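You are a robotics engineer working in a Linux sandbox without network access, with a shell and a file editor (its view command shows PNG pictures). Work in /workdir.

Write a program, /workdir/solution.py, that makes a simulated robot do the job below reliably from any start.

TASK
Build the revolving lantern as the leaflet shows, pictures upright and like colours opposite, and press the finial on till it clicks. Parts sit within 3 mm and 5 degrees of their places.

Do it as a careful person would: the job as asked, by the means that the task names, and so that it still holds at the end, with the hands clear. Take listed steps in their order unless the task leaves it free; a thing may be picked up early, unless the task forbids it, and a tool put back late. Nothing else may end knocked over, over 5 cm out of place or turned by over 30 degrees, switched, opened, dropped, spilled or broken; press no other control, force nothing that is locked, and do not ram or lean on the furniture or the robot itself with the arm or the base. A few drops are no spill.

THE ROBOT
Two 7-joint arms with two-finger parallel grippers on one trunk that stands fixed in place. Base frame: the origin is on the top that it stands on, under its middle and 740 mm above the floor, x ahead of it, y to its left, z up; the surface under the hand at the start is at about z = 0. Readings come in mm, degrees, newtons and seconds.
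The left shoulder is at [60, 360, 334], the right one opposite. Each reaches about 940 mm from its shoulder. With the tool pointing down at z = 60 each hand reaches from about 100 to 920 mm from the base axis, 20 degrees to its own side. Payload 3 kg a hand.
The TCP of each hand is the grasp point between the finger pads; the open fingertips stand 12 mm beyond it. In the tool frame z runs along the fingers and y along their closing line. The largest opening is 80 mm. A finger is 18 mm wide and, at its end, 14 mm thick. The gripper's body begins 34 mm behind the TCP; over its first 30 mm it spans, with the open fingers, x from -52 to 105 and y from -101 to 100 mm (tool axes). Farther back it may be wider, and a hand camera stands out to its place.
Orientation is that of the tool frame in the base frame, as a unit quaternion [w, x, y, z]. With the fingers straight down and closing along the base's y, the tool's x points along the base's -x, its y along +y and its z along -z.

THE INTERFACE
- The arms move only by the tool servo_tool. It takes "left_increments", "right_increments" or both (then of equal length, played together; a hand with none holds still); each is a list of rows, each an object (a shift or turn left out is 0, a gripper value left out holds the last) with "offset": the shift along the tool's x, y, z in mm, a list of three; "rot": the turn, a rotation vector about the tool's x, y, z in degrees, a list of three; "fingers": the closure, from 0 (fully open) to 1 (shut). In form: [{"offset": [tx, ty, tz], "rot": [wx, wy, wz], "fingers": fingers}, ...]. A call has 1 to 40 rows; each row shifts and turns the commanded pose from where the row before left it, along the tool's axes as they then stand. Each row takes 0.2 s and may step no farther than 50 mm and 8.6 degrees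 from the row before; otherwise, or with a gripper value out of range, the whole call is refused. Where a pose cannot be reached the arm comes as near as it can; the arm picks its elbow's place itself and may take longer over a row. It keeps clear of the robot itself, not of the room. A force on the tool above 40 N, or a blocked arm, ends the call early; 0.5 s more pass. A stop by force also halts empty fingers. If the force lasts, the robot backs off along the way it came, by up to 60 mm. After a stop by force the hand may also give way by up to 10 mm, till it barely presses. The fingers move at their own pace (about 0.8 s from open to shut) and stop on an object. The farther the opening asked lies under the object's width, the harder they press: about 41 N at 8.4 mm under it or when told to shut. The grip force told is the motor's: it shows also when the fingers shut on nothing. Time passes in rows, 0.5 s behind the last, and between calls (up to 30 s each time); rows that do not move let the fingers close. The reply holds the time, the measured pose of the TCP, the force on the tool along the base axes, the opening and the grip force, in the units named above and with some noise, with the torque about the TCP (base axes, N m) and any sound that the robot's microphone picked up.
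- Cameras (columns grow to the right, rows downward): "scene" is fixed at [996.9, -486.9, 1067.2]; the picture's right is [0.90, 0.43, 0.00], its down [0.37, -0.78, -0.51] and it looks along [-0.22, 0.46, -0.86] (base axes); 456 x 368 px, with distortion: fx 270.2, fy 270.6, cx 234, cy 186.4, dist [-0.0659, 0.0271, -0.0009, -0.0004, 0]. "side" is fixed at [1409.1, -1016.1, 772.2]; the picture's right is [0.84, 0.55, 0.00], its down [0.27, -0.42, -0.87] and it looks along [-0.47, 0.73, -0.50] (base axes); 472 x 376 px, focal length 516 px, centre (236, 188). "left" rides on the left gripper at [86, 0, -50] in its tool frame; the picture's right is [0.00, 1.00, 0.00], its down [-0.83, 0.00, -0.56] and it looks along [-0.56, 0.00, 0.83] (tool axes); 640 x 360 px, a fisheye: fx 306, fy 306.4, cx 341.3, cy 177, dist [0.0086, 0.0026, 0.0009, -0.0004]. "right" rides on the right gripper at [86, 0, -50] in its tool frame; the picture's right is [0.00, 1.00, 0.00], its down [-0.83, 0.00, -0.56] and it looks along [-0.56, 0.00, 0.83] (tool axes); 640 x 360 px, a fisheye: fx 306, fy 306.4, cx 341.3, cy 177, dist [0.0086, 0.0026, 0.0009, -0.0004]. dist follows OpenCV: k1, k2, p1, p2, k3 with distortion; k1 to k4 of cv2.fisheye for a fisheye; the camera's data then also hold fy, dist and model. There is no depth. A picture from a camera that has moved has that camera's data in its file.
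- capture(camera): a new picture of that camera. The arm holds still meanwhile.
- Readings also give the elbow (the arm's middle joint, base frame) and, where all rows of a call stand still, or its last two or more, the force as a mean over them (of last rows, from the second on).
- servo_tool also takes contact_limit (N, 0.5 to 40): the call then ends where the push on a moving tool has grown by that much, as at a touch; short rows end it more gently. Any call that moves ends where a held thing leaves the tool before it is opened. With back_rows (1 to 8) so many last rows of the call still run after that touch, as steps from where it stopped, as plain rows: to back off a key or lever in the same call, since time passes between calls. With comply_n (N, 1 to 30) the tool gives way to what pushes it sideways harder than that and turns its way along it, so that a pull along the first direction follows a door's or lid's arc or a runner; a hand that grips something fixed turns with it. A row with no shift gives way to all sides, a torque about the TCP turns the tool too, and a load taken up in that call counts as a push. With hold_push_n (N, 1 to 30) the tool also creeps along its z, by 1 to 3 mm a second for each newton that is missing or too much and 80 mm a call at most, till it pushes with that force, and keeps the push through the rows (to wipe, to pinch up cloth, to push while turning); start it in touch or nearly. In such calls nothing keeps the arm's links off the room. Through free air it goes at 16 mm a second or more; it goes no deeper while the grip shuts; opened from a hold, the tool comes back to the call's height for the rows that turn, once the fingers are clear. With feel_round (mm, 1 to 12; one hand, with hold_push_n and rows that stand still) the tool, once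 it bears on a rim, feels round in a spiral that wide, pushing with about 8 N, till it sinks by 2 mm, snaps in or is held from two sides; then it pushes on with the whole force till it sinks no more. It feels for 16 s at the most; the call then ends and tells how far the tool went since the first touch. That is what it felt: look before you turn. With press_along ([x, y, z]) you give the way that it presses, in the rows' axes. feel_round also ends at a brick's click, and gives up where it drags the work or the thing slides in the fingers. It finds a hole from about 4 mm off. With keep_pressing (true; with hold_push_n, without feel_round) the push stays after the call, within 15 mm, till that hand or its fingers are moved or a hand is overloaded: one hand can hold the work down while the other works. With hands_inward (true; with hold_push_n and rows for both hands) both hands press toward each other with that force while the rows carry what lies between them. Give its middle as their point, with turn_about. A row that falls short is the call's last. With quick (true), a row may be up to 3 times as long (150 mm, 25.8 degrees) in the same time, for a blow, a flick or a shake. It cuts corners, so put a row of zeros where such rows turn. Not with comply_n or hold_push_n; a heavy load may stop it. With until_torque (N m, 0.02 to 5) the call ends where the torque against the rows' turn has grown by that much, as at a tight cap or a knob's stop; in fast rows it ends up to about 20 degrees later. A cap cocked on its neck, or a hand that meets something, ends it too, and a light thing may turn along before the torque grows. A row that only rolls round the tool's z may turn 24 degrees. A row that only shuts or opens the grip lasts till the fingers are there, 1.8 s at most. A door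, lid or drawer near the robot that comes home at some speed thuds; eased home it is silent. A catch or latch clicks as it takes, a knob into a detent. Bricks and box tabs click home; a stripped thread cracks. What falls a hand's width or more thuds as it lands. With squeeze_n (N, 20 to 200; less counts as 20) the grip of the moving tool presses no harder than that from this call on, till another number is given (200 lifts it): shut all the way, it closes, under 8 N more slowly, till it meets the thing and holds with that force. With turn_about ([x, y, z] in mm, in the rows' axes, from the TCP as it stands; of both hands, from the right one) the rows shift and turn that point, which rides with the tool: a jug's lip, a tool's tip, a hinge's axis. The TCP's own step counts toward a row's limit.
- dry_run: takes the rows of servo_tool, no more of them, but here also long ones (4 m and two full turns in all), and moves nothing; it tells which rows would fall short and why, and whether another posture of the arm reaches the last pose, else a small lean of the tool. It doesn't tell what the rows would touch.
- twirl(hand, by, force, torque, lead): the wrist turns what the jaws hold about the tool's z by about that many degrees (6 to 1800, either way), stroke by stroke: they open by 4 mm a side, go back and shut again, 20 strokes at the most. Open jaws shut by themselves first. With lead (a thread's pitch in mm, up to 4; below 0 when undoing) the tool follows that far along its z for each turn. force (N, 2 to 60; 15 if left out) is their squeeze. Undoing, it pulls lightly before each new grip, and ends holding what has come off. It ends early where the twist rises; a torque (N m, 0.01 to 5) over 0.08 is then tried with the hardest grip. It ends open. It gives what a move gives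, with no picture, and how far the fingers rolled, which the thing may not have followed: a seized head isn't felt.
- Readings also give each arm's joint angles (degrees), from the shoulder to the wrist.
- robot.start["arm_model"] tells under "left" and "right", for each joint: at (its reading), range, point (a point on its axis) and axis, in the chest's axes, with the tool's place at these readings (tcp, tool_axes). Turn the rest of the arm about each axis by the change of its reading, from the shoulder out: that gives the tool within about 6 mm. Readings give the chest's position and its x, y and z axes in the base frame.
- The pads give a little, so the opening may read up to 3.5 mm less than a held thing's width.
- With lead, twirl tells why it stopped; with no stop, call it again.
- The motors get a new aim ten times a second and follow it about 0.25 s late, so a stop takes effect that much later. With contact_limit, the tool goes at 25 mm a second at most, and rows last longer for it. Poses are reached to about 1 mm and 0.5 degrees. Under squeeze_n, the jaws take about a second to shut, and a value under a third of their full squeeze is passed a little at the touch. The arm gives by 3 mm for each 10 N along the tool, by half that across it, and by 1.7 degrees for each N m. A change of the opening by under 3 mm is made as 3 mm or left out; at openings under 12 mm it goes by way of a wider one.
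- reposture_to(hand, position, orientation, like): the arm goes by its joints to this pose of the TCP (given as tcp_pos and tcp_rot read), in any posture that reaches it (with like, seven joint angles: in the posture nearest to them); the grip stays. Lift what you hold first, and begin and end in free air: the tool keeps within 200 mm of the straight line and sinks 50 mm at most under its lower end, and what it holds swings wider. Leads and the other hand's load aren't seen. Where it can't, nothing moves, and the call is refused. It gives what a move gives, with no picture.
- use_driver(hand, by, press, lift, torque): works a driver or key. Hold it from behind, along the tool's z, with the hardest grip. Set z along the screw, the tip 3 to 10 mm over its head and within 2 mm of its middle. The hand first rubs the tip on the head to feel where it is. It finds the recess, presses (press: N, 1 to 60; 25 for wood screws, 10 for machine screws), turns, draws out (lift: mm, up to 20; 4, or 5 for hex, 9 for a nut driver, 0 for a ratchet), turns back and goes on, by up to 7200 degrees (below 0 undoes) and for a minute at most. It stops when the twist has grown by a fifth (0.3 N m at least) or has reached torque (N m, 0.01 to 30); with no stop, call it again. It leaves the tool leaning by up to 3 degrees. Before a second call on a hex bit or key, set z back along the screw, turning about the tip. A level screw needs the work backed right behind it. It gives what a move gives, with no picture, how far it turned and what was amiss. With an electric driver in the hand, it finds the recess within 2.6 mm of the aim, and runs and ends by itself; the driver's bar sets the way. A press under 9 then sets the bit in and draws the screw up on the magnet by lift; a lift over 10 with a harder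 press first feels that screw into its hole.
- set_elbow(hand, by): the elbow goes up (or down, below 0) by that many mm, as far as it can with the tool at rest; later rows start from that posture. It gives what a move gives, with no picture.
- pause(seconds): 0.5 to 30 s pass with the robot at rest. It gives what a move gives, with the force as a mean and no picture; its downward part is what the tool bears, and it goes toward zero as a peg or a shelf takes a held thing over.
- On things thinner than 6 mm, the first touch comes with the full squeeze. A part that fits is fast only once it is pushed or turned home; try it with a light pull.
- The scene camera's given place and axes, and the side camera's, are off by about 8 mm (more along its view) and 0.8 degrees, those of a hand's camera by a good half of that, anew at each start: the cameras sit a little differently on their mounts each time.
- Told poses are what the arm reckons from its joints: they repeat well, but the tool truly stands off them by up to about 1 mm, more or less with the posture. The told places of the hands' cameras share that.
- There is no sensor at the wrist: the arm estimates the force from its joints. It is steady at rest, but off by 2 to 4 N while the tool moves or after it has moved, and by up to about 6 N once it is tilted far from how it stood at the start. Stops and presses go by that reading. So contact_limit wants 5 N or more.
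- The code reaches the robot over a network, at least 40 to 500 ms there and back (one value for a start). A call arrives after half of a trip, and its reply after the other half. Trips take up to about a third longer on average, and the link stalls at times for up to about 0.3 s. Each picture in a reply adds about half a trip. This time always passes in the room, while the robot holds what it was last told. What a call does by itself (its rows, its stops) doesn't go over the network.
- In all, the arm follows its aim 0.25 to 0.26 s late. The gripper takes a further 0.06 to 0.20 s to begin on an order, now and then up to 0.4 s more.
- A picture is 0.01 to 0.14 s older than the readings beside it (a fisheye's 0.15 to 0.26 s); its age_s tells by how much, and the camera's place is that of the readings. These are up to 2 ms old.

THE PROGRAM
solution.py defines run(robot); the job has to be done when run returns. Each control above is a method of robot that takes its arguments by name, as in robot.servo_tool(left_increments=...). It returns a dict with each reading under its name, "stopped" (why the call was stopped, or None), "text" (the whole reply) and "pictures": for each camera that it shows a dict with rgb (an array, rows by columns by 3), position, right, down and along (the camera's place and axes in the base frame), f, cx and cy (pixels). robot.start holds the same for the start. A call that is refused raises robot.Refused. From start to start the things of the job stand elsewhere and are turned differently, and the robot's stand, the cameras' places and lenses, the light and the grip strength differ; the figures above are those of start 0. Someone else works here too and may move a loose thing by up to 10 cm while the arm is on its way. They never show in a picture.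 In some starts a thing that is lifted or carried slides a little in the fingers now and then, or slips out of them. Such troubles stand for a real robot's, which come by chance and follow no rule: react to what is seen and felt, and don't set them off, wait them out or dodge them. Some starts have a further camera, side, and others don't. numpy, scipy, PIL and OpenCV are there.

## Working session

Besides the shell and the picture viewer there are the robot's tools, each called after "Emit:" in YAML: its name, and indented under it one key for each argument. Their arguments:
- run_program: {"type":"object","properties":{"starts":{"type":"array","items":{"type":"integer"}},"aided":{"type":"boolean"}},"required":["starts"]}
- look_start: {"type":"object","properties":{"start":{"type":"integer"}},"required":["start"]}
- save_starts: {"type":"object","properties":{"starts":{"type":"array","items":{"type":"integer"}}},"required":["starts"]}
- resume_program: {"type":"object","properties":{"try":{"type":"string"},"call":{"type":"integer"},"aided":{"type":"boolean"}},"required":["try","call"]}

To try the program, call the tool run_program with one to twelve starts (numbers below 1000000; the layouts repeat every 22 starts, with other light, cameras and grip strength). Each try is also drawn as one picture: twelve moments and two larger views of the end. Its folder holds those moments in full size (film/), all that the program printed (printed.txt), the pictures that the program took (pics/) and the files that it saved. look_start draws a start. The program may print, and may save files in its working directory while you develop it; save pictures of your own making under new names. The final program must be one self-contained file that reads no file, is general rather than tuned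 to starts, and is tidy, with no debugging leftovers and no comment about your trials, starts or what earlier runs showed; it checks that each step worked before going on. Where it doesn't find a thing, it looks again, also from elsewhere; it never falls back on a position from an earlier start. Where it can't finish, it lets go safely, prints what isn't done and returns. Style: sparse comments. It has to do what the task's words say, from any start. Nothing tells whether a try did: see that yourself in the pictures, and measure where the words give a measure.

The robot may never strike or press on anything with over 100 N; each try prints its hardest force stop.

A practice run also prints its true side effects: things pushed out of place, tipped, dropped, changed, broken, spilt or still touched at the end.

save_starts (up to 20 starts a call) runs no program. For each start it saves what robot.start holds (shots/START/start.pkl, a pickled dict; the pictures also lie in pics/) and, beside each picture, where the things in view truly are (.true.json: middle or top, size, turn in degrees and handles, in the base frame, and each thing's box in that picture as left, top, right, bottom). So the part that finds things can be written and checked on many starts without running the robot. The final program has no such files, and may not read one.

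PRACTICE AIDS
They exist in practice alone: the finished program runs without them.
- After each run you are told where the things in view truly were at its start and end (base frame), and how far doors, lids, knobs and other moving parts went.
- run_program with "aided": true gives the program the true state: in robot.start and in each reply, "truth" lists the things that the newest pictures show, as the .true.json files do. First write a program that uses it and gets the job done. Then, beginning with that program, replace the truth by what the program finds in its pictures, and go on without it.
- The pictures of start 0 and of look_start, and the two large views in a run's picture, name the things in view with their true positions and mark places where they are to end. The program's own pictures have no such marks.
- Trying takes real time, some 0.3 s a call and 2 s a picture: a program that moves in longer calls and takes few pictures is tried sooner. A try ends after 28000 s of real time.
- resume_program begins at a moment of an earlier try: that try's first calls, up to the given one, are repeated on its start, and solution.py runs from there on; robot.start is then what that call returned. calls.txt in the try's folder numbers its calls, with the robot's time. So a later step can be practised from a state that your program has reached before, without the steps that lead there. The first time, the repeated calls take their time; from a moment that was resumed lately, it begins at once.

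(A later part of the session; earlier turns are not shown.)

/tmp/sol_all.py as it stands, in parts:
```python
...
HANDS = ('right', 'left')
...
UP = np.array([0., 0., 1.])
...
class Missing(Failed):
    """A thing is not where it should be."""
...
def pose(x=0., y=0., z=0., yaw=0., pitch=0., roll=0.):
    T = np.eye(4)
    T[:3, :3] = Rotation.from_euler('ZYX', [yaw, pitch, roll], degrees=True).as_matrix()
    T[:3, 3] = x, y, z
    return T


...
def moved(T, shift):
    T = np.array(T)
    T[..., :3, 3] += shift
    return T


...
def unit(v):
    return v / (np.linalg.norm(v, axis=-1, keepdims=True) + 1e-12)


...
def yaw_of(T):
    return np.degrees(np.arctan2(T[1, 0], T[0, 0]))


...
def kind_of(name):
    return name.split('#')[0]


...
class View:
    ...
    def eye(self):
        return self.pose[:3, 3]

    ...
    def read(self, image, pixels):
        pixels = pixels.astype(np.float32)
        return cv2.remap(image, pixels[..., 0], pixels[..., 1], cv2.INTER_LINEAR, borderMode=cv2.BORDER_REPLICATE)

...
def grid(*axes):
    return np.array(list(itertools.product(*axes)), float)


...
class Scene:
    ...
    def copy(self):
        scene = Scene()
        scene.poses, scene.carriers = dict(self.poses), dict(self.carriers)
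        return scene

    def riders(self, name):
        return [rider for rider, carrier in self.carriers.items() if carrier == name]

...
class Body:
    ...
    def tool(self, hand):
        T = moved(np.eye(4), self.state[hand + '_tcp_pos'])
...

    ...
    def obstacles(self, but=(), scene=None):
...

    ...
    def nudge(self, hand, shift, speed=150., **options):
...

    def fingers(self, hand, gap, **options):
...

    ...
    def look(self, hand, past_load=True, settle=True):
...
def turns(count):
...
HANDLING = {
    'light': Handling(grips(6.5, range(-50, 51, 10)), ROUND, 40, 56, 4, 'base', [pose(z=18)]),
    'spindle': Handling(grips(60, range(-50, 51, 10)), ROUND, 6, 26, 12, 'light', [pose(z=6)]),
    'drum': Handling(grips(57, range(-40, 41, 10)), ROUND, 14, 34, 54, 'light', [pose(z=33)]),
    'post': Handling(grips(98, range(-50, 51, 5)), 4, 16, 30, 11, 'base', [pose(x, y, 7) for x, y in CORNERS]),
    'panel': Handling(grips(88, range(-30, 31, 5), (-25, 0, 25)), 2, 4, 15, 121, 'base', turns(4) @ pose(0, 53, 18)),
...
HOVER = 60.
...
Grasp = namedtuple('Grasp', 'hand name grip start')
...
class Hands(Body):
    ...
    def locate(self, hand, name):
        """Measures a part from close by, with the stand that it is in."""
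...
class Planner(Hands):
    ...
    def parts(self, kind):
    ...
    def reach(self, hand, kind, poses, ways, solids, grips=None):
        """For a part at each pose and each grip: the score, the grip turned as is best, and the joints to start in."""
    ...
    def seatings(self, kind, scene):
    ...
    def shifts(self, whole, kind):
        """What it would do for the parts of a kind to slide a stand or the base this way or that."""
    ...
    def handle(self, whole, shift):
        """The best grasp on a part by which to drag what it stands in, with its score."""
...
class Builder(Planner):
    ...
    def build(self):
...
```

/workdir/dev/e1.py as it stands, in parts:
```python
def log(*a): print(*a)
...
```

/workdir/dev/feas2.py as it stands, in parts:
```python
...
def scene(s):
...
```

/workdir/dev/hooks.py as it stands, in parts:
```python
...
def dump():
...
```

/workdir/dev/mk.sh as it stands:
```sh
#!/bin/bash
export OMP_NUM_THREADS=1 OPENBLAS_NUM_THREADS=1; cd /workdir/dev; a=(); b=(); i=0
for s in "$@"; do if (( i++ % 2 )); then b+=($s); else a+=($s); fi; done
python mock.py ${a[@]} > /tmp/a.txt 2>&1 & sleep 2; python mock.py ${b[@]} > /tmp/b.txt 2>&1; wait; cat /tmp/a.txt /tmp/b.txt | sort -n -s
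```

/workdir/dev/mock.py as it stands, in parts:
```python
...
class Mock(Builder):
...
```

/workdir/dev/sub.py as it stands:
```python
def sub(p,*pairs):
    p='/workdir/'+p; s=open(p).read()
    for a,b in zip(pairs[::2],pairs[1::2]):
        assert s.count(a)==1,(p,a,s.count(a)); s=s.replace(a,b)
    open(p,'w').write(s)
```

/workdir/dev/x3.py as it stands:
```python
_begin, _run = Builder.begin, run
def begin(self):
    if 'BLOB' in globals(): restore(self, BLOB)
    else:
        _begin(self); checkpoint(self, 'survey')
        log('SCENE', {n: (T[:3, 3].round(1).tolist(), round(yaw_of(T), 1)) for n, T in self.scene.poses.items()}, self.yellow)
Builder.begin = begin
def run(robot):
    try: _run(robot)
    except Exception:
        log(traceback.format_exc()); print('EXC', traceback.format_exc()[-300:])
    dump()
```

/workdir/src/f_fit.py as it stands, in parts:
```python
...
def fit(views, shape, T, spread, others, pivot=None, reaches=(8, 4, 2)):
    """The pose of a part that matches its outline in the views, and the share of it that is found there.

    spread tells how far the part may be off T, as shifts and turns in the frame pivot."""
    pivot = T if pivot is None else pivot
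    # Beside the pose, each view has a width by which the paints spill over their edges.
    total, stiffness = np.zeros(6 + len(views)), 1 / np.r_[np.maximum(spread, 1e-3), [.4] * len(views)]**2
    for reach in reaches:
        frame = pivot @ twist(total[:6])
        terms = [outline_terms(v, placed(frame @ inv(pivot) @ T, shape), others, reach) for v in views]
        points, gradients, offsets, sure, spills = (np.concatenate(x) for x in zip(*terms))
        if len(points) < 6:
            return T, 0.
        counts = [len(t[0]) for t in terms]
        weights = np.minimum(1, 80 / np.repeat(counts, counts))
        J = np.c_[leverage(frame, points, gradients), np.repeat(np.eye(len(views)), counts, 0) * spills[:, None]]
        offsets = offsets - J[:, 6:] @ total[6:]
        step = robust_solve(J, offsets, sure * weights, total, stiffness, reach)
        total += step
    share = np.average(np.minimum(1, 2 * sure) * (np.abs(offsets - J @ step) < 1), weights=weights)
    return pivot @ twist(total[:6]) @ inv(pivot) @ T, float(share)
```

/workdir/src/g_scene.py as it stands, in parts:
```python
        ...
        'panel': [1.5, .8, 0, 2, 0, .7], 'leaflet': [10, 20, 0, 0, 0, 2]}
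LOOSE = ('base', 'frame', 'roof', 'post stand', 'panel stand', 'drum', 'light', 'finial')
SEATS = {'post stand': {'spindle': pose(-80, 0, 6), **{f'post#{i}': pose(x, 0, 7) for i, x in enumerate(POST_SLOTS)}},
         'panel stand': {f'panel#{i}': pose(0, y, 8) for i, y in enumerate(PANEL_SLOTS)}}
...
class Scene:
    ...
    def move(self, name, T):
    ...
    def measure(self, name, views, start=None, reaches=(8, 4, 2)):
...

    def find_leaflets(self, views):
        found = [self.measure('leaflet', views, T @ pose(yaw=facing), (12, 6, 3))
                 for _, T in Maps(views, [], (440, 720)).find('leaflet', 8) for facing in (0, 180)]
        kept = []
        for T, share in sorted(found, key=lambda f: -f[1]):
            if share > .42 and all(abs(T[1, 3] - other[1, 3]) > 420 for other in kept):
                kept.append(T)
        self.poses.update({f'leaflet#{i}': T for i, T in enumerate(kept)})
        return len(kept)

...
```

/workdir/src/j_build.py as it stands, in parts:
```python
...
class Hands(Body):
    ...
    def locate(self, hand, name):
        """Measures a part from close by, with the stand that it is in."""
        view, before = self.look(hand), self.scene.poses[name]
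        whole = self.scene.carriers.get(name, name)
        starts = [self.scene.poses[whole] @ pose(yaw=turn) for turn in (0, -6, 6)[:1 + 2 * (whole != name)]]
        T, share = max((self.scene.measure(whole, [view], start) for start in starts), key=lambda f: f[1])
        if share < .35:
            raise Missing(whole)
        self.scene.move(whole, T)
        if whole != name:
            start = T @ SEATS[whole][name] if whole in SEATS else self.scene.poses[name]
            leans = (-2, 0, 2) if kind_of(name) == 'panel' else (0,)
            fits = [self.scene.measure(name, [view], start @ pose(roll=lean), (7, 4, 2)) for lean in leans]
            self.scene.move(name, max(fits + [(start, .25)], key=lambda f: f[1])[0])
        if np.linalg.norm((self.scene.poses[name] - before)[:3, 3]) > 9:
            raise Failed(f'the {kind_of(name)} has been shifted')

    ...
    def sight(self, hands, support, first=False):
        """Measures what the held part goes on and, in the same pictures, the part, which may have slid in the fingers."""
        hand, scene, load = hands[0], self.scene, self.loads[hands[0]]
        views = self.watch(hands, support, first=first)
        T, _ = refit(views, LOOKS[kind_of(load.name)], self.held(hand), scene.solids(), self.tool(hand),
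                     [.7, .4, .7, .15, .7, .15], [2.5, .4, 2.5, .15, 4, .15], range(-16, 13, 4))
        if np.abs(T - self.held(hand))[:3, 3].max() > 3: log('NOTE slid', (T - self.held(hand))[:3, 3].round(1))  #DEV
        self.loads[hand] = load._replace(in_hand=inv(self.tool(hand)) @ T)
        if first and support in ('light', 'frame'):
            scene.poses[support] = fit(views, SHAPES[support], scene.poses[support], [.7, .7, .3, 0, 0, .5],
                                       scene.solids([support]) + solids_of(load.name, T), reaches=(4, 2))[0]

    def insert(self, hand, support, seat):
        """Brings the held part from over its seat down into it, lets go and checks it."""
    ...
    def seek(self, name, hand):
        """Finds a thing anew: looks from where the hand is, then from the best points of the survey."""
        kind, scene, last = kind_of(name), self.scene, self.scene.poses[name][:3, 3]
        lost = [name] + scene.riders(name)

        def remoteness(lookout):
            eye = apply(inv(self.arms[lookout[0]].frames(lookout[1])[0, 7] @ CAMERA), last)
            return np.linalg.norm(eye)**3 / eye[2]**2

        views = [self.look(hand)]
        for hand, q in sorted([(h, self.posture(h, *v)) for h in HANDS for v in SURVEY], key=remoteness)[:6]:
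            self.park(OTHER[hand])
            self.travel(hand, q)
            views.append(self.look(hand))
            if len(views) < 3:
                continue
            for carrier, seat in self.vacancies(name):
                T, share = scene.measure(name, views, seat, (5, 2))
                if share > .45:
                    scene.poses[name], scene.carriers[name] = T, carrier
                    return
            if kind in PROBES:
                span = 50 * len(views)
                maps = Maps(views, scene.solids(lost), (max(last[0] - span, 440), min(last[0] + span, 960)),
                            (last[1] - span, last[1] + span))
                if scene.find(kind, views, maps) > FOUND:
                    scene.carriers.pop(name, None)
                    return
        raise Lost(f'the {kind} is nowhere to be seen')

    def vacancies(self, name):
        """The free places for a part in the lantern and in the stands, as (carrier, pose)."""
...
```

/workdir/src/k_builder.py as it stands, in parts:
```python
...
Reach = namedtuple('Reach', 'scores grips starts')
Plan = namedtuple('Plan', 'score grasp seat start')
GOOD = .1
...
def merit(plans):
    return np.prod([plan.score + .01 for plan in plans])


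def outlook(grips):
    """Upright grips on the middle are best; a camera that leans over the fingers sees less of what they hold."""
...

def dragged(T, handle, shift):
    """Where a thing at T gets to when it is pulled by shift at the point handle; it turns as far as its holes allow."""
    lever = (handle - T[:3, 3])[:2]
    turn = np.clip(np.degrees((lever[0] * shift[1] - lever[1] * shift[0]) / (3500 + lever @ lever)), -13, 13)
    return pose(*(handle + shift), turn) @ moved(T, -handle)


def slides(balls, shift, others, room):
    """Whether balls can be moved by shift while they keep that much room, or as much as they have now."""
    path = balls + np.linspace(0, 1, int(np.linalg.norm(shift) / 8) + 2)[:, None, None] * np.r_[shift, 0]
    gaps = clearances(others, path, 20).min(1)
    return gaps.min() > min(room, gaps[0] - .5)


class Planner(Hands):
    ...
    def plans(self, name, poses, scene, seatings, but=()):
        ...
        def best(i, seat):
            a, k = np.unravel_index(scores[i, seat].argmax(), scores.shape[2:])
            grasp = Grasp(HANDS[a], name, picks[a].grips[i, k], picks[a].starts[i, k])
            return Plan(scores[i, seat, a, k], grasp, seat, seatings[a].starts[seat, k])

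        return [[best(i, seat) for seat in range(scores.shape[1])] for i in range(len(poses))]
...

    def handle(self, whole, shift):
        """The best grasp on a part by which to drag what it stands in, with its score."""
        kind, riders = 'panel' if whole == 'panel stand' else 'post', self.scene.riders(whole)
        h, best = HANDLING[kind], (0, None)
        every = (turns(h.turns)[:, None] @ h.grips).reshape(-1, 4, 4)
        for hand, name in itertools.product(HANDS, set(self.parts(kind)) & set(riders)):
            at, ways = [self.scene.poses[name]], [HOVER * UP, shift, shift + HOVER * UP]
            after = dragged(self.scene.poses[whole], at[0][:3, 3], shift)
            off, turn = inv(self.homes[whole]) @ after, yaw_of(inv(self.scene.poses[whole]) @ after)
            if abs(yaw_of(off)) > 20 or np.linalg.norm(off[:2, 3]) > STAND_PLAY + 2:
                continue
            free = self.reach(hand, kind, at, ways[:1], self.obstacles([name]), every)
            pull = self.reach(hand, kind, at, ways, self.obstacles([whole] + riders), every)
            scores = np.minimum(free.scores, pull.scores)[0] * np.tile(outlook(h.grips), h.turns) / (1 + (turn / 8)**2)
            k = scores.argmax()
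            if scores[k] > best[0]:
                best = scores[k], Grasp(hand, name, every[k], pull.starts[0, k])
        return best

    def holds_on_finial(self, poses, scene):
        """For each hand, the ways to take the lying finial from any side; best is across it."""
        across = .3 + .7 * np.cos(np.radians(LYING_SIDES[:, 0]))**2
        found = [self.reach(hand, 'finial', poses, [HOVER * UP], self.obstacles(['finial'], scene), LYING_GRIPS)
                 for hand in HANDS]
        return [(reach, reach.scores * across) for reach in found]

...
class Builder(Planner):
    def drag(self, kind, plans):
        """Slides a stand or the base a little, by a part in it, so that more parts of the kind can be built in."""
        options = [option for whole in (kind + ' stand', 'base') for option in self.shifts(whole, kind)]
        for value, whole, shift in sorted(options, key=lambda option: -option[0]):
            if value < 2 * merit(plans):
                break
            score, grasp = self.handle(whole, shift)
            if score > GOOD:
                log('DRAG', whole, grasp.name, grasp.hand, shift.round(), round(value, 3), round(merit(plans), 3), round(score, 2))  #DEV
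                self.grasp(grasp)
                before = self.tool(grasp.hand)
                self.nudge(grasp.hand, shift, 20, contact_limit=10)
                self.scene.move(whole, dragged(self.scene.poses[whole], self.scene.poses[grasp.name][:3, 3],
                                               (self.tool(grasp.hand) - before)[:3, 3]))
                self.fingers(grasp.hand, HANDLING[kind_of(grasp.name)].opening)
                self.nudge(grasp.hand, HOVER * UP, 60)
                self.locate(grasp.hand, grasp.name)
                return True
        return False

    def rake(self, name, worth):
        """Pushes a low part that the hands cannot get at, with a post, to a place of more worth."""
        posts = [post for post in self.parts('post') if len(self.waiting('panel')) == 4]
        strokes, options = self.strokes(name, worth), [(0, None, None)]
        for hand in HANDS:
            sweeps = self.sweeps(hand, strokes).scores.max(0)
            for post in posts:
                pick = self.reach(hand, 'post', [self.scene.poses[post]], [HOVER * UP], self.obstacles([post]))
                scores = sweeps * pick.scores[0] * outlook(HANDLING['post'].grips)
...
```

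```bash
cd /workdir && python - <<'E'
import sys; sys.path.insert(0,'dev')
from sub import sub
sub('src/g_scene.py','''LOOSE = (''','''# Where a measurement from close by starts: what holds parts may have turned, and panels lean in their slots.
STARTS = {'panel': [pose(y=y, roll=lean) for y, lean in grid((0, -4, 4), (0, -2.5, 2.5, -5, 5))],
          **dict.fromkeys(('panel stand', 'post stand', 'base'),
                          [pose(y=y, yaw=turn) for y, turn in ((0, 0), (0, -6), (0, 6), (-4, 0), (4, 0))])}
LOOSE = (''','''    def find_leaflets(''','''    def pinpoint(self, name, views, start):
        offsets = STARTS.get(kind_of(name), [np.eye(4)])
        return max((self.measure(name, views, start @ offset) for offset in offsets), key=lambda f: f[1])

    def find_leaflets(''')
sub('src/f_fit.py',"share = np.average(np.minimum(1, 2 * sure) * (np.abs(offsets - J @ step) < 1), weights=weights)",
 "share = weights @ (np.minimum(1, 2 * sure) * (np.abs(offsets - J @ step) < 1)) / max(weights.sum(), 20)")
sub('src/j_build.py','''        view, before = self.look(hand), self.scene.poses[name]
        whole = self.scene.carriers.get(name, name)
        starts = [self.scene.poses[whole] @ pose(yaw=turn) for turn in (0, -6, 6)[:1 + 2 * (whole != name)]]
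        T, share = max((self.scene.measure(whole, [view], start) for start in starts), key=lambda f: f[1])
        if share < .35:
            raise Missing(whole)
        self.scene.move(whole, T)
        if whole != name:
            start = T @ SEATS[whole][name] if whole in SEATS else self.scene.poses[name]
            leans = (-2, 0, 2) if kind_of(name) == 'panel' else (0,)
            fits = [self.scene.measure(name, [view], start @ pose(roll=lean), (7, 4, 2)) for lean in leans]
            self.scene.move(name, max(fits + [(start, .25)], key=lambda f: f[1])[0])
        if np.linalg.norm((self.scene.poses[name] - before)[:3, 3]) > 9:
''','''        scene, view = self.scene, self.look(hand)
        whole, before = scene.carriers.get(name, name), scene.poses[name]
        T, share = scene.pinpoint(whole, [view], scene.poses[whole])
        if share < .35:
            raise Missing(whole)
        scene.move(whole, T)
        if whole != name:
            start = T @ SEATS[whole][name] if whole in SEATS else scene.poses[name]
            T, share = scene.pinpoint(name, [view], start)
            if share < .35 and kind_of(name) == 'panel':
                raise Missing(name)
            # Wood hardly shows against the wood of its stand.
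            scene.move(name, T if share > .3 else start)
        if np.linalg.norm((scene.poses[name] - before)[:3, 3]) > 9:
''','''            for carrier, seat in self.vacancies(name):
                T, share = scene.measure(name, views, seat, (5, 2))
                if share > .45:
                    scene.poses[name], scene.carriers[name] = T, carrier
                    return
''','''            fits = [(*scene.pinpoint(name, views, seat), carrier) for carrier, seat in self.vacancies(name)]
            T, share, carrier = max(fits, key=lambda f: f[1], default=(None, 0, None))
            if share > .45:
                scene.poses[name], scene.carriers[name] = T, carrier
                return
''','range(-16, 13, 4)','range(-24, 13, 4)')
E
grep -E "PLANS|DRAG|JOB" /tmp/mock14.txt | tail -14 | cut -c1-200
```

```text
PLANS [('post#0', 'r', 3, 0.79)]
JOB post#0 right 3 0.79 tilt 25
PLANS [('panel#0', 'l', 0, 0.91), ('panel#1', 'l', 1, 0.94), ('panel#2', 'l', 2, 0.53), ('panel#3', 'r', 3, 0.0)]
JOB panel#2 left 2 0.53 tilt 15
PLANS [('panel#0', 'l', 0, 0.95), ('panel#1', 'l', 1, 0.9), ('panel#3', 'r', 3, 0.0)]
JOB panel#1 left 1 0.9 tilt 0
PLANS [('panel#0', 'l', 0, 0.91), ('panel#3', 'r', 3, 0.0)]
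JOB panel#0 left 0 0.91 tilt 5
PLANS [('panel#3', 'r', 3, 0.0)]
PLANS [('panel#3', 'r', 3, 0.0)]
PLANS [('panel#3', 'r', 3, 0.0)]
PLANS [('panel#3', 'r', 3, 0.0)]
PLANS [('panel#3', 'r', 3, 0.0)]
PLANS [('panel#3', 'r', 3, 0.0)]
```

```bash
cd /workdir/dev && cat > t17.py <<'E'
from mock import *
b=Mock(14)
class Stop(Exception): pass
old=b.drag
def drag(kind,plans):
    if kind=='panel': raise Stop
    return old(kind,plans)
b.drag=drag
try: b.build()
except Stop: pass
pickle.dump((b.scene.__dict__,b.homes,b.q),open('/tmp/m14.pkl','wb'))
sc=b.scene
print({n:(T[:2,3].round(),round(yaw_of(T))) for n,T in sc.poses.items() if n in('base','panel stand','post stand','leaflet#0','leaflet#1')})
print('seat',[s.scores.max(1).round(2) for s in b.seatings('panel',sc)])
print('pick',[[round(float(b.reach(h,'panel',[sc.poses[n]],[HOVER*UP],b.obstacles([n])).scores.max()),2) for n in b.parts('panel')] for h in HANDS])
for w in('panel stand','base'):
    for v,_,s in b.shifts(w,'panel'):
        t=sc.copy(); t.move(w,moved(sc.poses[w],s))
        print(w,s[:2].round(),round(v,4), [x.scores.max(1).round(2) for x in b.seatings('panel',t)] if w=='base' else [round(float(b.reach('left','panel',[t.poses[n]],[HOVER*UP],b.obstacles([n],t)).scores.max()),2) for n in b.parts('panel')], round(b.handle(w,s)[0],2))
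E
python t17.py
```

```text
{'leaflet#0': (array([558., 330.]), -180), 'leaflet#1': (array([ 558., -429.]), 5), 'base': (array([739., -69.]), -3), 'post stand': (array([750., 118.]), 94), 'panel stand': (array([758., 334.]), 86)}
seat [array([0.96, 0.98, 0.96, 0.99]), array([0.95, 0.98, 0.93, 0.  ])]
pick [[0.0, 0.0, 0.0, 0.0], [0.97, 0.97, 0.79, 0.0]]
panel stand [40. -3.] 0.0044 [0.71, 0.97, 0.97, 0.92] 0.97
panel stand [32. -2.] 0.0045 [0.85, 0.97, 0.97, 0.23] 0.97
panel stand [24. -2.] 0.0055 [0.96, 0.98, 0.97, 0.0] 0.97
panel stand [16. -1.] 0.0061 [0.97, 0.98, 0.96, 0.0] 0.97
panel stand [ 8. -1.] 0.0064 [0.97, 0.97, 0.94, 0.0] 0.97
panel stand [0. 0.] 0.0047 [0.97, 0.97, 0.79, 0.0] 0.97
panel stand [-8.  1.] 0.0001 [0.97, 0.97, 0.0, 0.0] 0.97
panel stand [-16.   1.] 0.0001 [0.98, 0.96, 0.0, 0.0] 0.97
base [-37. -16.] 0.0032 [array([0.96, 0.98, 0.96, 0.99]), array([0.95, 0.98, 0.93, 0.75])] 0.63
base [-36.   2.] 0.0034 [array([0.96, 0.98, 0.96, 0.99]), array([0.95, 0.98, 0.94, 0.86])] 0.3
base [-35.  20.] 0.0007 [array([0.97, 0.98, 0.96, 0.99]), array([0.95, 0.98, 0.94, 0.95])] 0.63
base [-19. -17.] 0.0037 [array([0.96, 0.98, 0.96, 0.99]), array([0.94, 0.98, 0.93, 0.36])] 0.98
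base [-18.   1.] 0.004 [array([0.96, 0.98, 0.96, 0.99]), array([0.95, 0.98, 0.94, 0.57])] 0.63
base [-17.  19.] 0.0008 [array([0.96, 0.98, 0.96, 0.99]), array([0.95, 0.98, 0.94, 0.7 ])] 0.98
base [-16.  37.] 0.0007 [array([0.96, 0.98, 0.96, 0.99]), array([0.95, 0.98, 0.94, 0.8 ])] 0.63
base [ -1. -18.] 0.0035 [array([0.96, 0.98, 0.96, 0.99]), array([0.94, 0.98, 0.91, 0.  ])] 0.63
base [0. 0.] 0.0047 [array([0.96, 0.98, 0.96, 0.99]), array([0.95, 0.98, 0.93, 0.  ])] 0.98
base [ 1. 18.] 0.0008 [array([0.96, 0.99, 0.96, 0.99]), array([0.95, 0.98, 0.94, 0.09])] 0.63
base [ 2. 36.] 0.0007 [array([0.96, 0.99, 0.96, 0.97]), array([0.95, 0.98, 0.94, 0.46])] 0.3
base [ 17. -19.] 0.0027 [array([0.96, 0.99, 0.96, 0.97]), array([0.94, 0.97, 0.82, 0.  ])] 0.98
base [18. -1.] 0.0034 [array([0.96, 0.99, 0.96, 0.95]), array([0.94, 0.97, 0.92, 0.  ])] 0.63
base [19. 17.] 0.0007 [array([0.96, 0.99, 0.96, 0.88]), array([0.95, 0.97, 0.93, 0.  ])] 0.98
base [20. 35.] 0.0006 [array([0.96, 0.99, 0.96, 0.79]), array([0.95, 0.97, 0.94, 0.  ])] 0.63
base [ 35. -20.] 0.0016 [array([0.96, 0.99, 0.96, 0.77]), array([0.94, 0.97, 0.58, 0.  ])] 0.63
base [36. -2.] 0.0023 [array([0.96, 0.99, 0.96, 0.69]), array([0.94, 0.97, 0.77, 0.  ])] 0.3
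base [37. 16.] 0.0005 [array([0.96, 0.99, 0.96, 0.57]), array([0.94, 0.97, 0.9 , 0.  ])] 0.63
```

```bash
cd /workdir && python - <<'E'
import sys; sys.path.insert(0,'dev')
from sub import sub
sub('src/k_builder.py',"'score grasp seat start')","'score grasp seat start hope')",
"    return np.prod([plan.score + .01 for plan in plans])","    return np.prod([plan.score + .01 * plan.hope for plan in plans])",
"""            return Plan(scores[i, seat, a, k], grasp, seat, seatings[a].starts[seat, k])
""","""            # It counts for a little if one end at least is within reach of a hand.
            hope = (max(r.scores[i].max() for r in picks) + .1) * (max(r.scores[seat].max() for r in seatings) + .1)
            return Plan(scores[i, seat, a, k], grasp, seat, seatings[a].starts[seat, k], hope)
""")
E
cd dev; ./mk.sh 14 4 8 13 | sed -e 's/\[m25[^ ]* //g; s/ w\.[0-9]*//g' | cut -c1-600; cd ..; python dev/build.py dev/hooks.py dev/x3.py
```

```text
4 ok (15, 'ROUTE left 25 2') 87s lir20:.71 spr30:.83 drl40:.74 pol10:.9 pol5:.86 pol5:.76 pol-5:.88 <DRAG panel stand panel#1 left [32. 4. 0.] 0.083 0.0 0.95> <DRAG base post#3 right [18. -3. 0.] 0.312 0.112 0.62> <DRAG base post#3 right [18. -1. 0.] 0.327 0.064 0.64> pal10:.75 <DRAG base post#1 left [-35. -19. -0.] 0.371 0.089 0.63> pal20:.66 pal0:.88 pal5:.9 frr10:.92 ror0:.97 <carry> <carry> fir65:.67
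8 ok (11, 'ROUTE left 25 3') 84s <carry> <carry> lil0:.94 spl-20:.77 drl20:.89 <DRAG post stand post#0 left [ 15. -37. 0.] 0.0 0.0 0.31> <DRAG post stand post#1 left [17. 19. -0.] 0.0 0.0 0.82> pol5:.95 pol10:.85 pol10:.69 pol5:.8 <DRAG panel stand panel#2 left [-40. -2. 0.] 0.059 0.0 0.98> pal0:.58 pal-5:.77 pal0:.91 pal0:.89 frr0:.94 ror-10:.9 fil65:.8
13 ok (4, 'ROUTE left 25 2') 74s lil-10:.15 spr30:.84 drl30:.77 <DRAG post stand post#0 right [ 37. -16. -0.] 0.439 0.0 0.23> <DRAG post stand post#1 left [12. 22. -0.] 0.058 0.001 0.84> pol0:.95 pol5:.82 pol0:.75 pol5:.87 <DRAG panel stand panel#1 left [ 30. -11. 0.] 0.48 0.001 0.96> pal-10:.82 pal10:.91 pal0:.91 pal0:.91 frr0:.94 ror10:.9 fir70:.66
14 FAILED the panel is out of reach (13, 'ROUTE left 25 3') 102s <carry> <RAKE light 0.04> <STROKE 0.08 [-57.5 -99.59 0. ]> lil-30:.35 spr30:.83 drl20:.61 <DRAG post stand post#1 left [ 20. -35. 0.] 0.29 0.0 0.69> pol5:.86 pol-15:.77 [m12/3] por25:.79 pol5:.81 <DRAG panel stand panel#1 left [40. -3. 0.] 0.004 0.0 0.96> <DRAG base post#2 right [-36. 2. 0.] 0.236 0.006 0.3> pal-5:.67 pal15:.81 pal-5:.9 <TROUBLE the panel is out of reach> <TROUBLE the panel is out of reach> <TROUBLE the panel is out of reach> <TROUBLE the panel is out of reach> <TROUBLE the panel is out of reach> <TROUBLE the pan
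```

```bash
cd /workdir; grep -E "PLANS|DRAG|JOB" /tmp/mock14.txt | tail -17 | head -12 | cut -c1-200; grep -E "PLANS|DRAG|JOB" /tmp/mock4.txt | sed -n 15,30p | cut -c1-200
```

```text
JOB post#2 left 2 0.81 tilt 5
PLANS [('panel#0', 'l', 0, 0.95), ('panel#1', 'l', 1, 0.9), ('panel#2', 'l', 2, 0.53), ('panel#3', 'r', 3, 0.0)]
DRAG panel stand panel#1 left [40. -3.  0.] 0.004 0.0 0.96
PLANS [('panel#0', 'l', 2, 0.58), ('panel#1', 'l', 1, 0.9), ('panel#2', 'l', 0, 0.94), ('panel#3', 'r', 3, 0.0)]
DRAG base post#2 right [-36.   2.   0.] 0.236 0.006 0.3
PLANS [('panel#0', 'l', 0, 0.67), ('panel#1', 'l', 1, 0.92), ('panel#2', 'l', 2, 0.84), ('panel#3', 'r', 3, 0.0)]
JOB panel#0 left 0 0.67 tilt -5
PLANS [('panel#1', 'l', 1, 0.89), ('panel#2', 'l', 2, 0.81), ('panel#3', 'r', 3, 0.0)]
JOB panel#2 left 2 0.81 tilt 15
PLANS [('panel#1', 'l', 1, 0.9), ('panel#3', 'r', 3, 0.0)]
JOB panel#1 left 1 0.9 tilt -5
PLANS [('panel#3', 'r', 3, 0.0)]
PLANS [('panel#0', 'l', 0, 0.89), ('panel#1', 'l', 1, 0.94), ('panel#2', 'l', 2, 0.76), ('panel#3', 'r', 3, 0.0)]
DRAG panel stand panel#1 left [32.  4.  0.] 0.083 0.0 0.95
PLANS [('panel#0', 'l', 3, 0.17), ('panel#1', 'l', 2, 0.91), ('panel#2', 'l', 1, 0.94), ('panel#3', 'l', 0, 0.72)]
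DRAG base post#3 right [18. -3.  0.] 0.312 0.112 0.62
PLANS [('panel#0', 'l', 3, 0.09), ('panel#1', 'l', 0, 0.92), ('panel#2', 'l', 1, 0.93), ('panel#3', 'l', 2, 0.75)]
DRAG base post#3 right [18. -1.  0.] 0.327 0.064 0.64
PLANS [('panel#0', 'l', 3, 0.09), ('panel#1', 'l', 0, 0.92), ('panel#2', 'l', 1, 0.93), ('panel#3', 'l', 2, 0.75)]
JOB panel#3 left 2 0.75 tilt 10
PLANS [('panel#0', 'l', 3, 0.09), ('panel#1', 'l', 0, 0.97), ('panel#2', 'l', 1, 0.93)]
DRAG base post#1 left [-35. -19.  -0.] 0.371 0.089 0.63
PLANS [('panel#0', 'l', 3, 0.66), ('panel#1', 'l', 0, 0.96), ('panel#2', 'l', 1, 0.86)]
JOB panel#0 left 3 0.66 tilt 20
PLANS [('panel#1', 'l', 0, 0.88), ('panel#2', 'l', 1, 0.88)]
JOB panel#2 left 1 0.88 tilt 0
PLANS [('panel#1', 'l', 0, 0.9)]
JOB panel#1 left 0 0.9 tilt 5
```

```bash
cd /workdir; python - <<'E'
import glob,re
for f in sorted(glob.glob('runs/0*/log.txt')):
    L=open(f).read().split('\n')
    for i,l in enumerate(L):
        if l.startswith('DRAG'):
            w='base' if 'base' in l else 'post stand' if 'post stand' in l else 'panel stand'
            if w=='panel stand': continue
            k=next((j for j in range(i,min(i+60,len(L))) if "'contact_limit': 10" in L[j]),None)
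            if not k: continue
            def best(r):
                c=[re.search(r'share ([\d.]+) d\[(.*?)\] at \[(.*?)\] yaw (\S+)',L[j]) for j in r if re.search(rf'fit \d+ {w} v',L[j])]
                return max(c,key=lambda m:m[1]) if c else None
            a,b=best(range(i,k)),best(range(k,k+9))
            first=next((re.search(r'd\[(.*?)\]',L[j])[1].split() for j in range(k,k+9) if re.search(rf'fit \d+ {w} v',L[j])),None)
            if a and b: print(f[5:16],l[5:45],'turn',round(float(b[4])-float(a[4]),1),'err',first[0],first[1],first[5])
E
```

```text
016_start1/ post stand post#0 left [18. -0. -0.] 0.3 turn 6.6 err -0.71 3.93 6.62
018_start1/ post stand post#0 left [18. -0.  0.] 0.3 turn 6.7 err 0.17 4.91 6.69
018_start1/ base post#2 left [-34.  22.   0.] 0.241  turn -4.3 err -4.43 -3.52 -4.3
018_start13 post stand post#0 right [36.  2.  0.] 0. turn -0.1 err 0.01 -0.41 -0.06
018_start13 post stand post#0 left [35. 10.  0.] 0.5 turn 12.0 err 0.06 10.17 11.95
019_start0/ base post#2 right [26. 31.  0.] 0.227 0. turn 4.6 err 1.6 1.51 -1.49
019_start13 post stand post#0 right [ 37. -16.  -0.] turn 11.4 err 0.14 -0.22 -1.62
019_start2/ post stand post#1 left [ 38. -13.   0.]  turn 5.5 err 0.35 0.96 5.45
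019_start3/ post stand post#1 left [36.  2.  0.] 0.6 turn 12.8 err -0.01 0.07 12.74
019_start6/ post stand post#1 left [18.  0.  0.] 0.5 turn 5.8 err -0.19 -0.15 5.82
020_start28 post stand post#1 left [18.  0.  0.] 0.5 turn 4.1 err -0.28 1.03 4.11
020_start29 post stand post#0 right [36. -0.  0.] 0. turn 12.7 err -3. -2.01 -0.41
020_start32 post stand post#0 left [36. -4. -0.] 0.6 turn 12.7 err 0.27 -0.6 -0.3
020_start34 post stand post#1 left [18.  2.  0.] 0.6 turn 4.9 err 0.33 0.9 4.82
```

```bash
cd /workdir && python - <<'E'
import sys; sys.path.insert(0,'dev')
from sub import sub
s=open('src/k_builder.py').read()
i,j=s.index('def dragged('),s.index('def slides(')
s=s[:i]+s[j:]
i,j=s.index('    def handle(self'),s.index('    def holds_on_finial')
s=s[:i]+'''    def handle(self, names, shift):
        """The best grasp on one of the parts by which to drag what they stand in, with its score."""
        scene, kind, best = self.scene, kind_of(names[0]), (0, None)
        h, whole = HANDLING[kind], scene.carriers[names[0]]
        movers = [whole] + scene.riders(whole)
        middle = np.mean([scene.poses[name][:3, 3] for name in movers], 0)
        for hand, name in itertools.product(HANDS, names):
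            at, ways = [scene.poses[name]], [HOVER * UP, shift, shift + HOVER * UP]
            # A post is turned as far as its hole allows, against the way that the whole would swing.
            swing = np.clip(np.cross(at[0][:3, 3] - middle, unit(shift))[2], -12, 12) * (kind == 'post')
            every = (pose(yaw=-swing) @ turns(h.turns)[:, None] @ h.grips).reshape(-1, 4, 4)
            free = self.reach(hand, kind, at, ways[:1], self.obstacles([name]), every)
            pull = self.reach(hand, kind, at, ways, self.obstacles(movers), every)
            scores = np.minimum(free.scores, pull.scores)[0] * np.tile(outlook(h.grips), h.turns)
            k = scores.argmax()
            if scores[k] > best[0]:
                best = scores[k], Grasp(hand, name, every[k], pull.starts[0, k])
        return best

'''+s[j:]
i,j=s.index('    def drag(self'),s.index('    def rake(self')
s=s[:i]+'''    def pull(self, grasp, shift):
        hand, whole = grasp.hand, self.scene.carriers[grasp.name]
        self.grasp(grasp)
        before = self.tool(hand)
        self.nudge(hand, shift, 20, contact_limit=10)
        self.scene.move(whole, moved(self.scene.poses[whole], (self.tool(hand) - before)[:3, 3] * [1, 1, 0]))
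        self.fingers(hand, HANDLING[kind_of(grasp.name)].opening)
        self.nudge(hand, HOVER * UP, 60)
        self.locate(hand, grasp.name)

    def drag(self, kind, plans):
        """Slides a stand or the base a little, by a part in it, so that more parts of the kind can be built in."""
        options = [option for whole in (kind + ' stand', 'base') for option in self.shifts(whole, kind)]
        for value, whole, shift in sorted(options, key=lambda option: -option[0]):
            if value < 2 * merit(plans):
                break
            names = [name for name in self.scene.riders(whole) if kind_of(name) == ('post' if whole == 'base' else kind)]
            score, grasp = self.handle(names, shift) if names else (0, None)
            if score > GOOD:
                log('DRAG', whole, grasp.name, grasp.hand, shift.round(), round(value, 3), round(merit(plans), 3), round(score, 2))  #DEV
                self.pull(grasp, shift)
                if whole == 'base':
                    # A second grip sets the post square again.
                    self.pull(self.handle([grasp.name], 0 * UP)[1] or grasp, 0 * UP)
                return True
        return False

'''+s[j:]
open('src/k_builder.py','w').write(s)
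E
cd dev; ./mk.sh 14 4 8 13 0 1 2 7 10 16 | sed -e 's/\[m25[^ ]* //g; s/ w\.[0-9]*//g; s/li[lr].* dr[lr][^ ]*//; s/fr[rl].*//' | cut -c1-420; cd ..; python dev/build.py dev/hooks.py dev/x3.py
```

```text
0 ok (14, 'ROUTE left 25 3') 49s <RAKE finial 0.07> <STROKE 0.21 [-38.64 -10.35 0. ]> <carry>  pol0:.82 [m12/4] pol10:.89 pol0:.95 pol-5:.95 <DRAG panel stand panel#1 left [39. 7. 0.] 0.041 0.0 0.95> <DRAG base post#3 right [39. 9. 0.] 0.269 0.064 0.96> pal15:.61 pal0:.73 pal10:.88 pal-10:.8 
1 ok (16, 'ROUTE left 25 1') 60s  <DRAG post stand post#0 left [18. -0. -0.] 0.379 0.002 0.92> pol20:.83 pol35:.63 pol0:.9 pol-5:.96 <DRAG base post#1 left [-34. 22. 0.] 0.248 0.005 0.99> pal30:.5 pal-5:.82 pal5:.89 pal0:.92 <carry> <carry> 
2 ok (14, 'ROUTE left 25 1') 37s  <DRAG post stand post#0 right [ 38. -13. -0.] 0.245 0.0 0.74> por35:.66 pol5:.84 pol5:.9 pol-20:.77 pal20:.79 pal15:.86 pal0:.86 pal-5:.9 
4 ok (15, 'ROUTE left 25 3') 54s  pol10:.9 pol5:.86 pol5:.76 pol-5:.88 <DRAG panel stand panel#1 left [32. 4. 0.] 0.083 0.0 0.95> <DRAG base post#3 left [18. -3. 0.] 0.312 0.112 0.97> pal15:.58 pal10:.73 pal0:.93 pal-5:.88 
7 ok (7, 'ROUTE right 25 1') 89s <RAKE light 0.04> <STROKE 0.12 [-42.43 42.43 0. ]>  por50:.58 <DRAG post stand post#3 left [18. 18. 0.] 0.0 0.0 0.25> <DRAG post stand post#1 right [ -1. -54. -0.] 0.0 0.0 0.34> por30:.77 pol-45:.28 pol5:.76 <DRAG panel stand panel#2 left [-16. 1. 0.] 0.36 0.001 0.96> pal-5:.55 pal15:.81 pal0:.92 pal0:.92 
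8 ok (9, 'ROUTE left 25 3') 68s <carry> <carry>  <DRAG post stand post#0 left [ 15. -37. 0.] 0.0 0.0 0.38> pol10:.89 pol20:.78 pol5:.52 pol5:.8 <DRAG panel stand panel#2 left [-40. -2. 0.] 0.056 0.0 0.96> pal0:.58 pal-5:.77 pal0:.91 pal0:.89 
10 ok (5, 'ROUTE right 25 2') 52s  <DRAG post stand post#0 left [36. -4. 0.] 0.601 0.0 0.64> pol5:.92 pol0:.94 pol-5:.93 pol-5:.96 <DRAG panel stand panel#2 left [-16. -3. -0.] 0.35 0.001 0.96> pal-10:.52 pal-5:.81 pal0:.9 pal0:.92 
13 ok (4, 'ROUTE left 25 2') 44s  <DRAG post stand post#0 right [ 37. -16. -0.] 0.439 0.0 0.74> pol-5:.88 pol5:.86 pol5:.86 pol5:.92 <DRAG panel stand panel#1 left [ 30. -11. 0.] 0.534 0.001 0.9> pal-10:.9 pal15:.86 pal0:.92 pal5:.89 
14 ok (13, 'ROUTE left 25 3') 67s <carry> <RAKE light 0.04> <STROKE 0.08 [-57.5 -99.59 0. ]>  <DRAG post stand post#0 left [ 20. -35. 0.] 0.29 0.0 0.81> pol5:.88 pol5:.89 pol-15:.77 por25:.79 <DRAG panel stand panel#1 left [40. -3. 0.] 0.004 0.001 0.97> <DRAG base post#2 left [-36. 2. 0.] 0.297 0.006 0.98> pal0:.67 pal30:.6 pal15:.86 pal0:.9 
16 ok (11, 'ROUTE left 25 5') 44s  w1.09 <DRAG post stand post#0 left [35. 7. -0.] 0.417 0.0 0.76> pol-10:.86 pol0:.9 pol0:.93 pol5:.97 <DRAG panel stand panel#1 left [24. 4. -0.] 0.33 0.001 0.97> pal5:.63 pal5:.7 pal5:.89 pal0:.92 
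```

```bash
cd /workdir && python - <<'E'
import sys; sys.path.insert(0,'dev')
from sub import sub
sub('src/k_builder.py','''        for hand, name in itertools.product(HANDS, names):
''','''        for hand, name, counter in itertools.product(HANDS, names, (1, 0) if kind == 'post' else (0,)):
''','''            # A post is turned as far as its hole allows, against the way that the whole would swing.
''','''            # A post is best turned as far as its hole allows, against the way that the whole would swing.
''','pose(yaw=-swing) @','pose(yaw=-swing * counter) @','''            k = scores.argmax()
            if scores[k] > best[0]:
                best = scores[k], Grasp(hand, name, every[k], pull.starts[0, k])
''','''            scores /= 1 + (swing * (1 - counter) / 8)**2
            k = scores.argmax()
            if scores[k] > best[0]:
                best = scores[k], Grasp(hand, name, every[k], pull.starts[0, k])
''')
E
cd dev; ./mk.sh 7 | sed -e 's/\[m25[^ ]* //g; s/ w\.[0-9]*//g; s/li[lr].* dr[lr][^ ]*//; s/fr[rl].*//' | cut -c1-420; cd ..; python dev/build.py dev/hooks.py dev/x3.py
```

```text
7 ok (11, 'ROUTE left 25 4') 58s <RAKE light 0.04> <STROKE 0.12 [-42.43 42.43 0. ]>  <DRAG post stand post#0 right [36. -1. 0.] 0.094 0.0 0.19> por30:.82 pol0:.75 pol10:.51 pol5:.9 <DRAG panel stand panel#2 left [-16. 1. 0.] 0.354 0.001 0.97> pal-5:.55 pal15:.81 pal0:.92 pal0:.92 
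```

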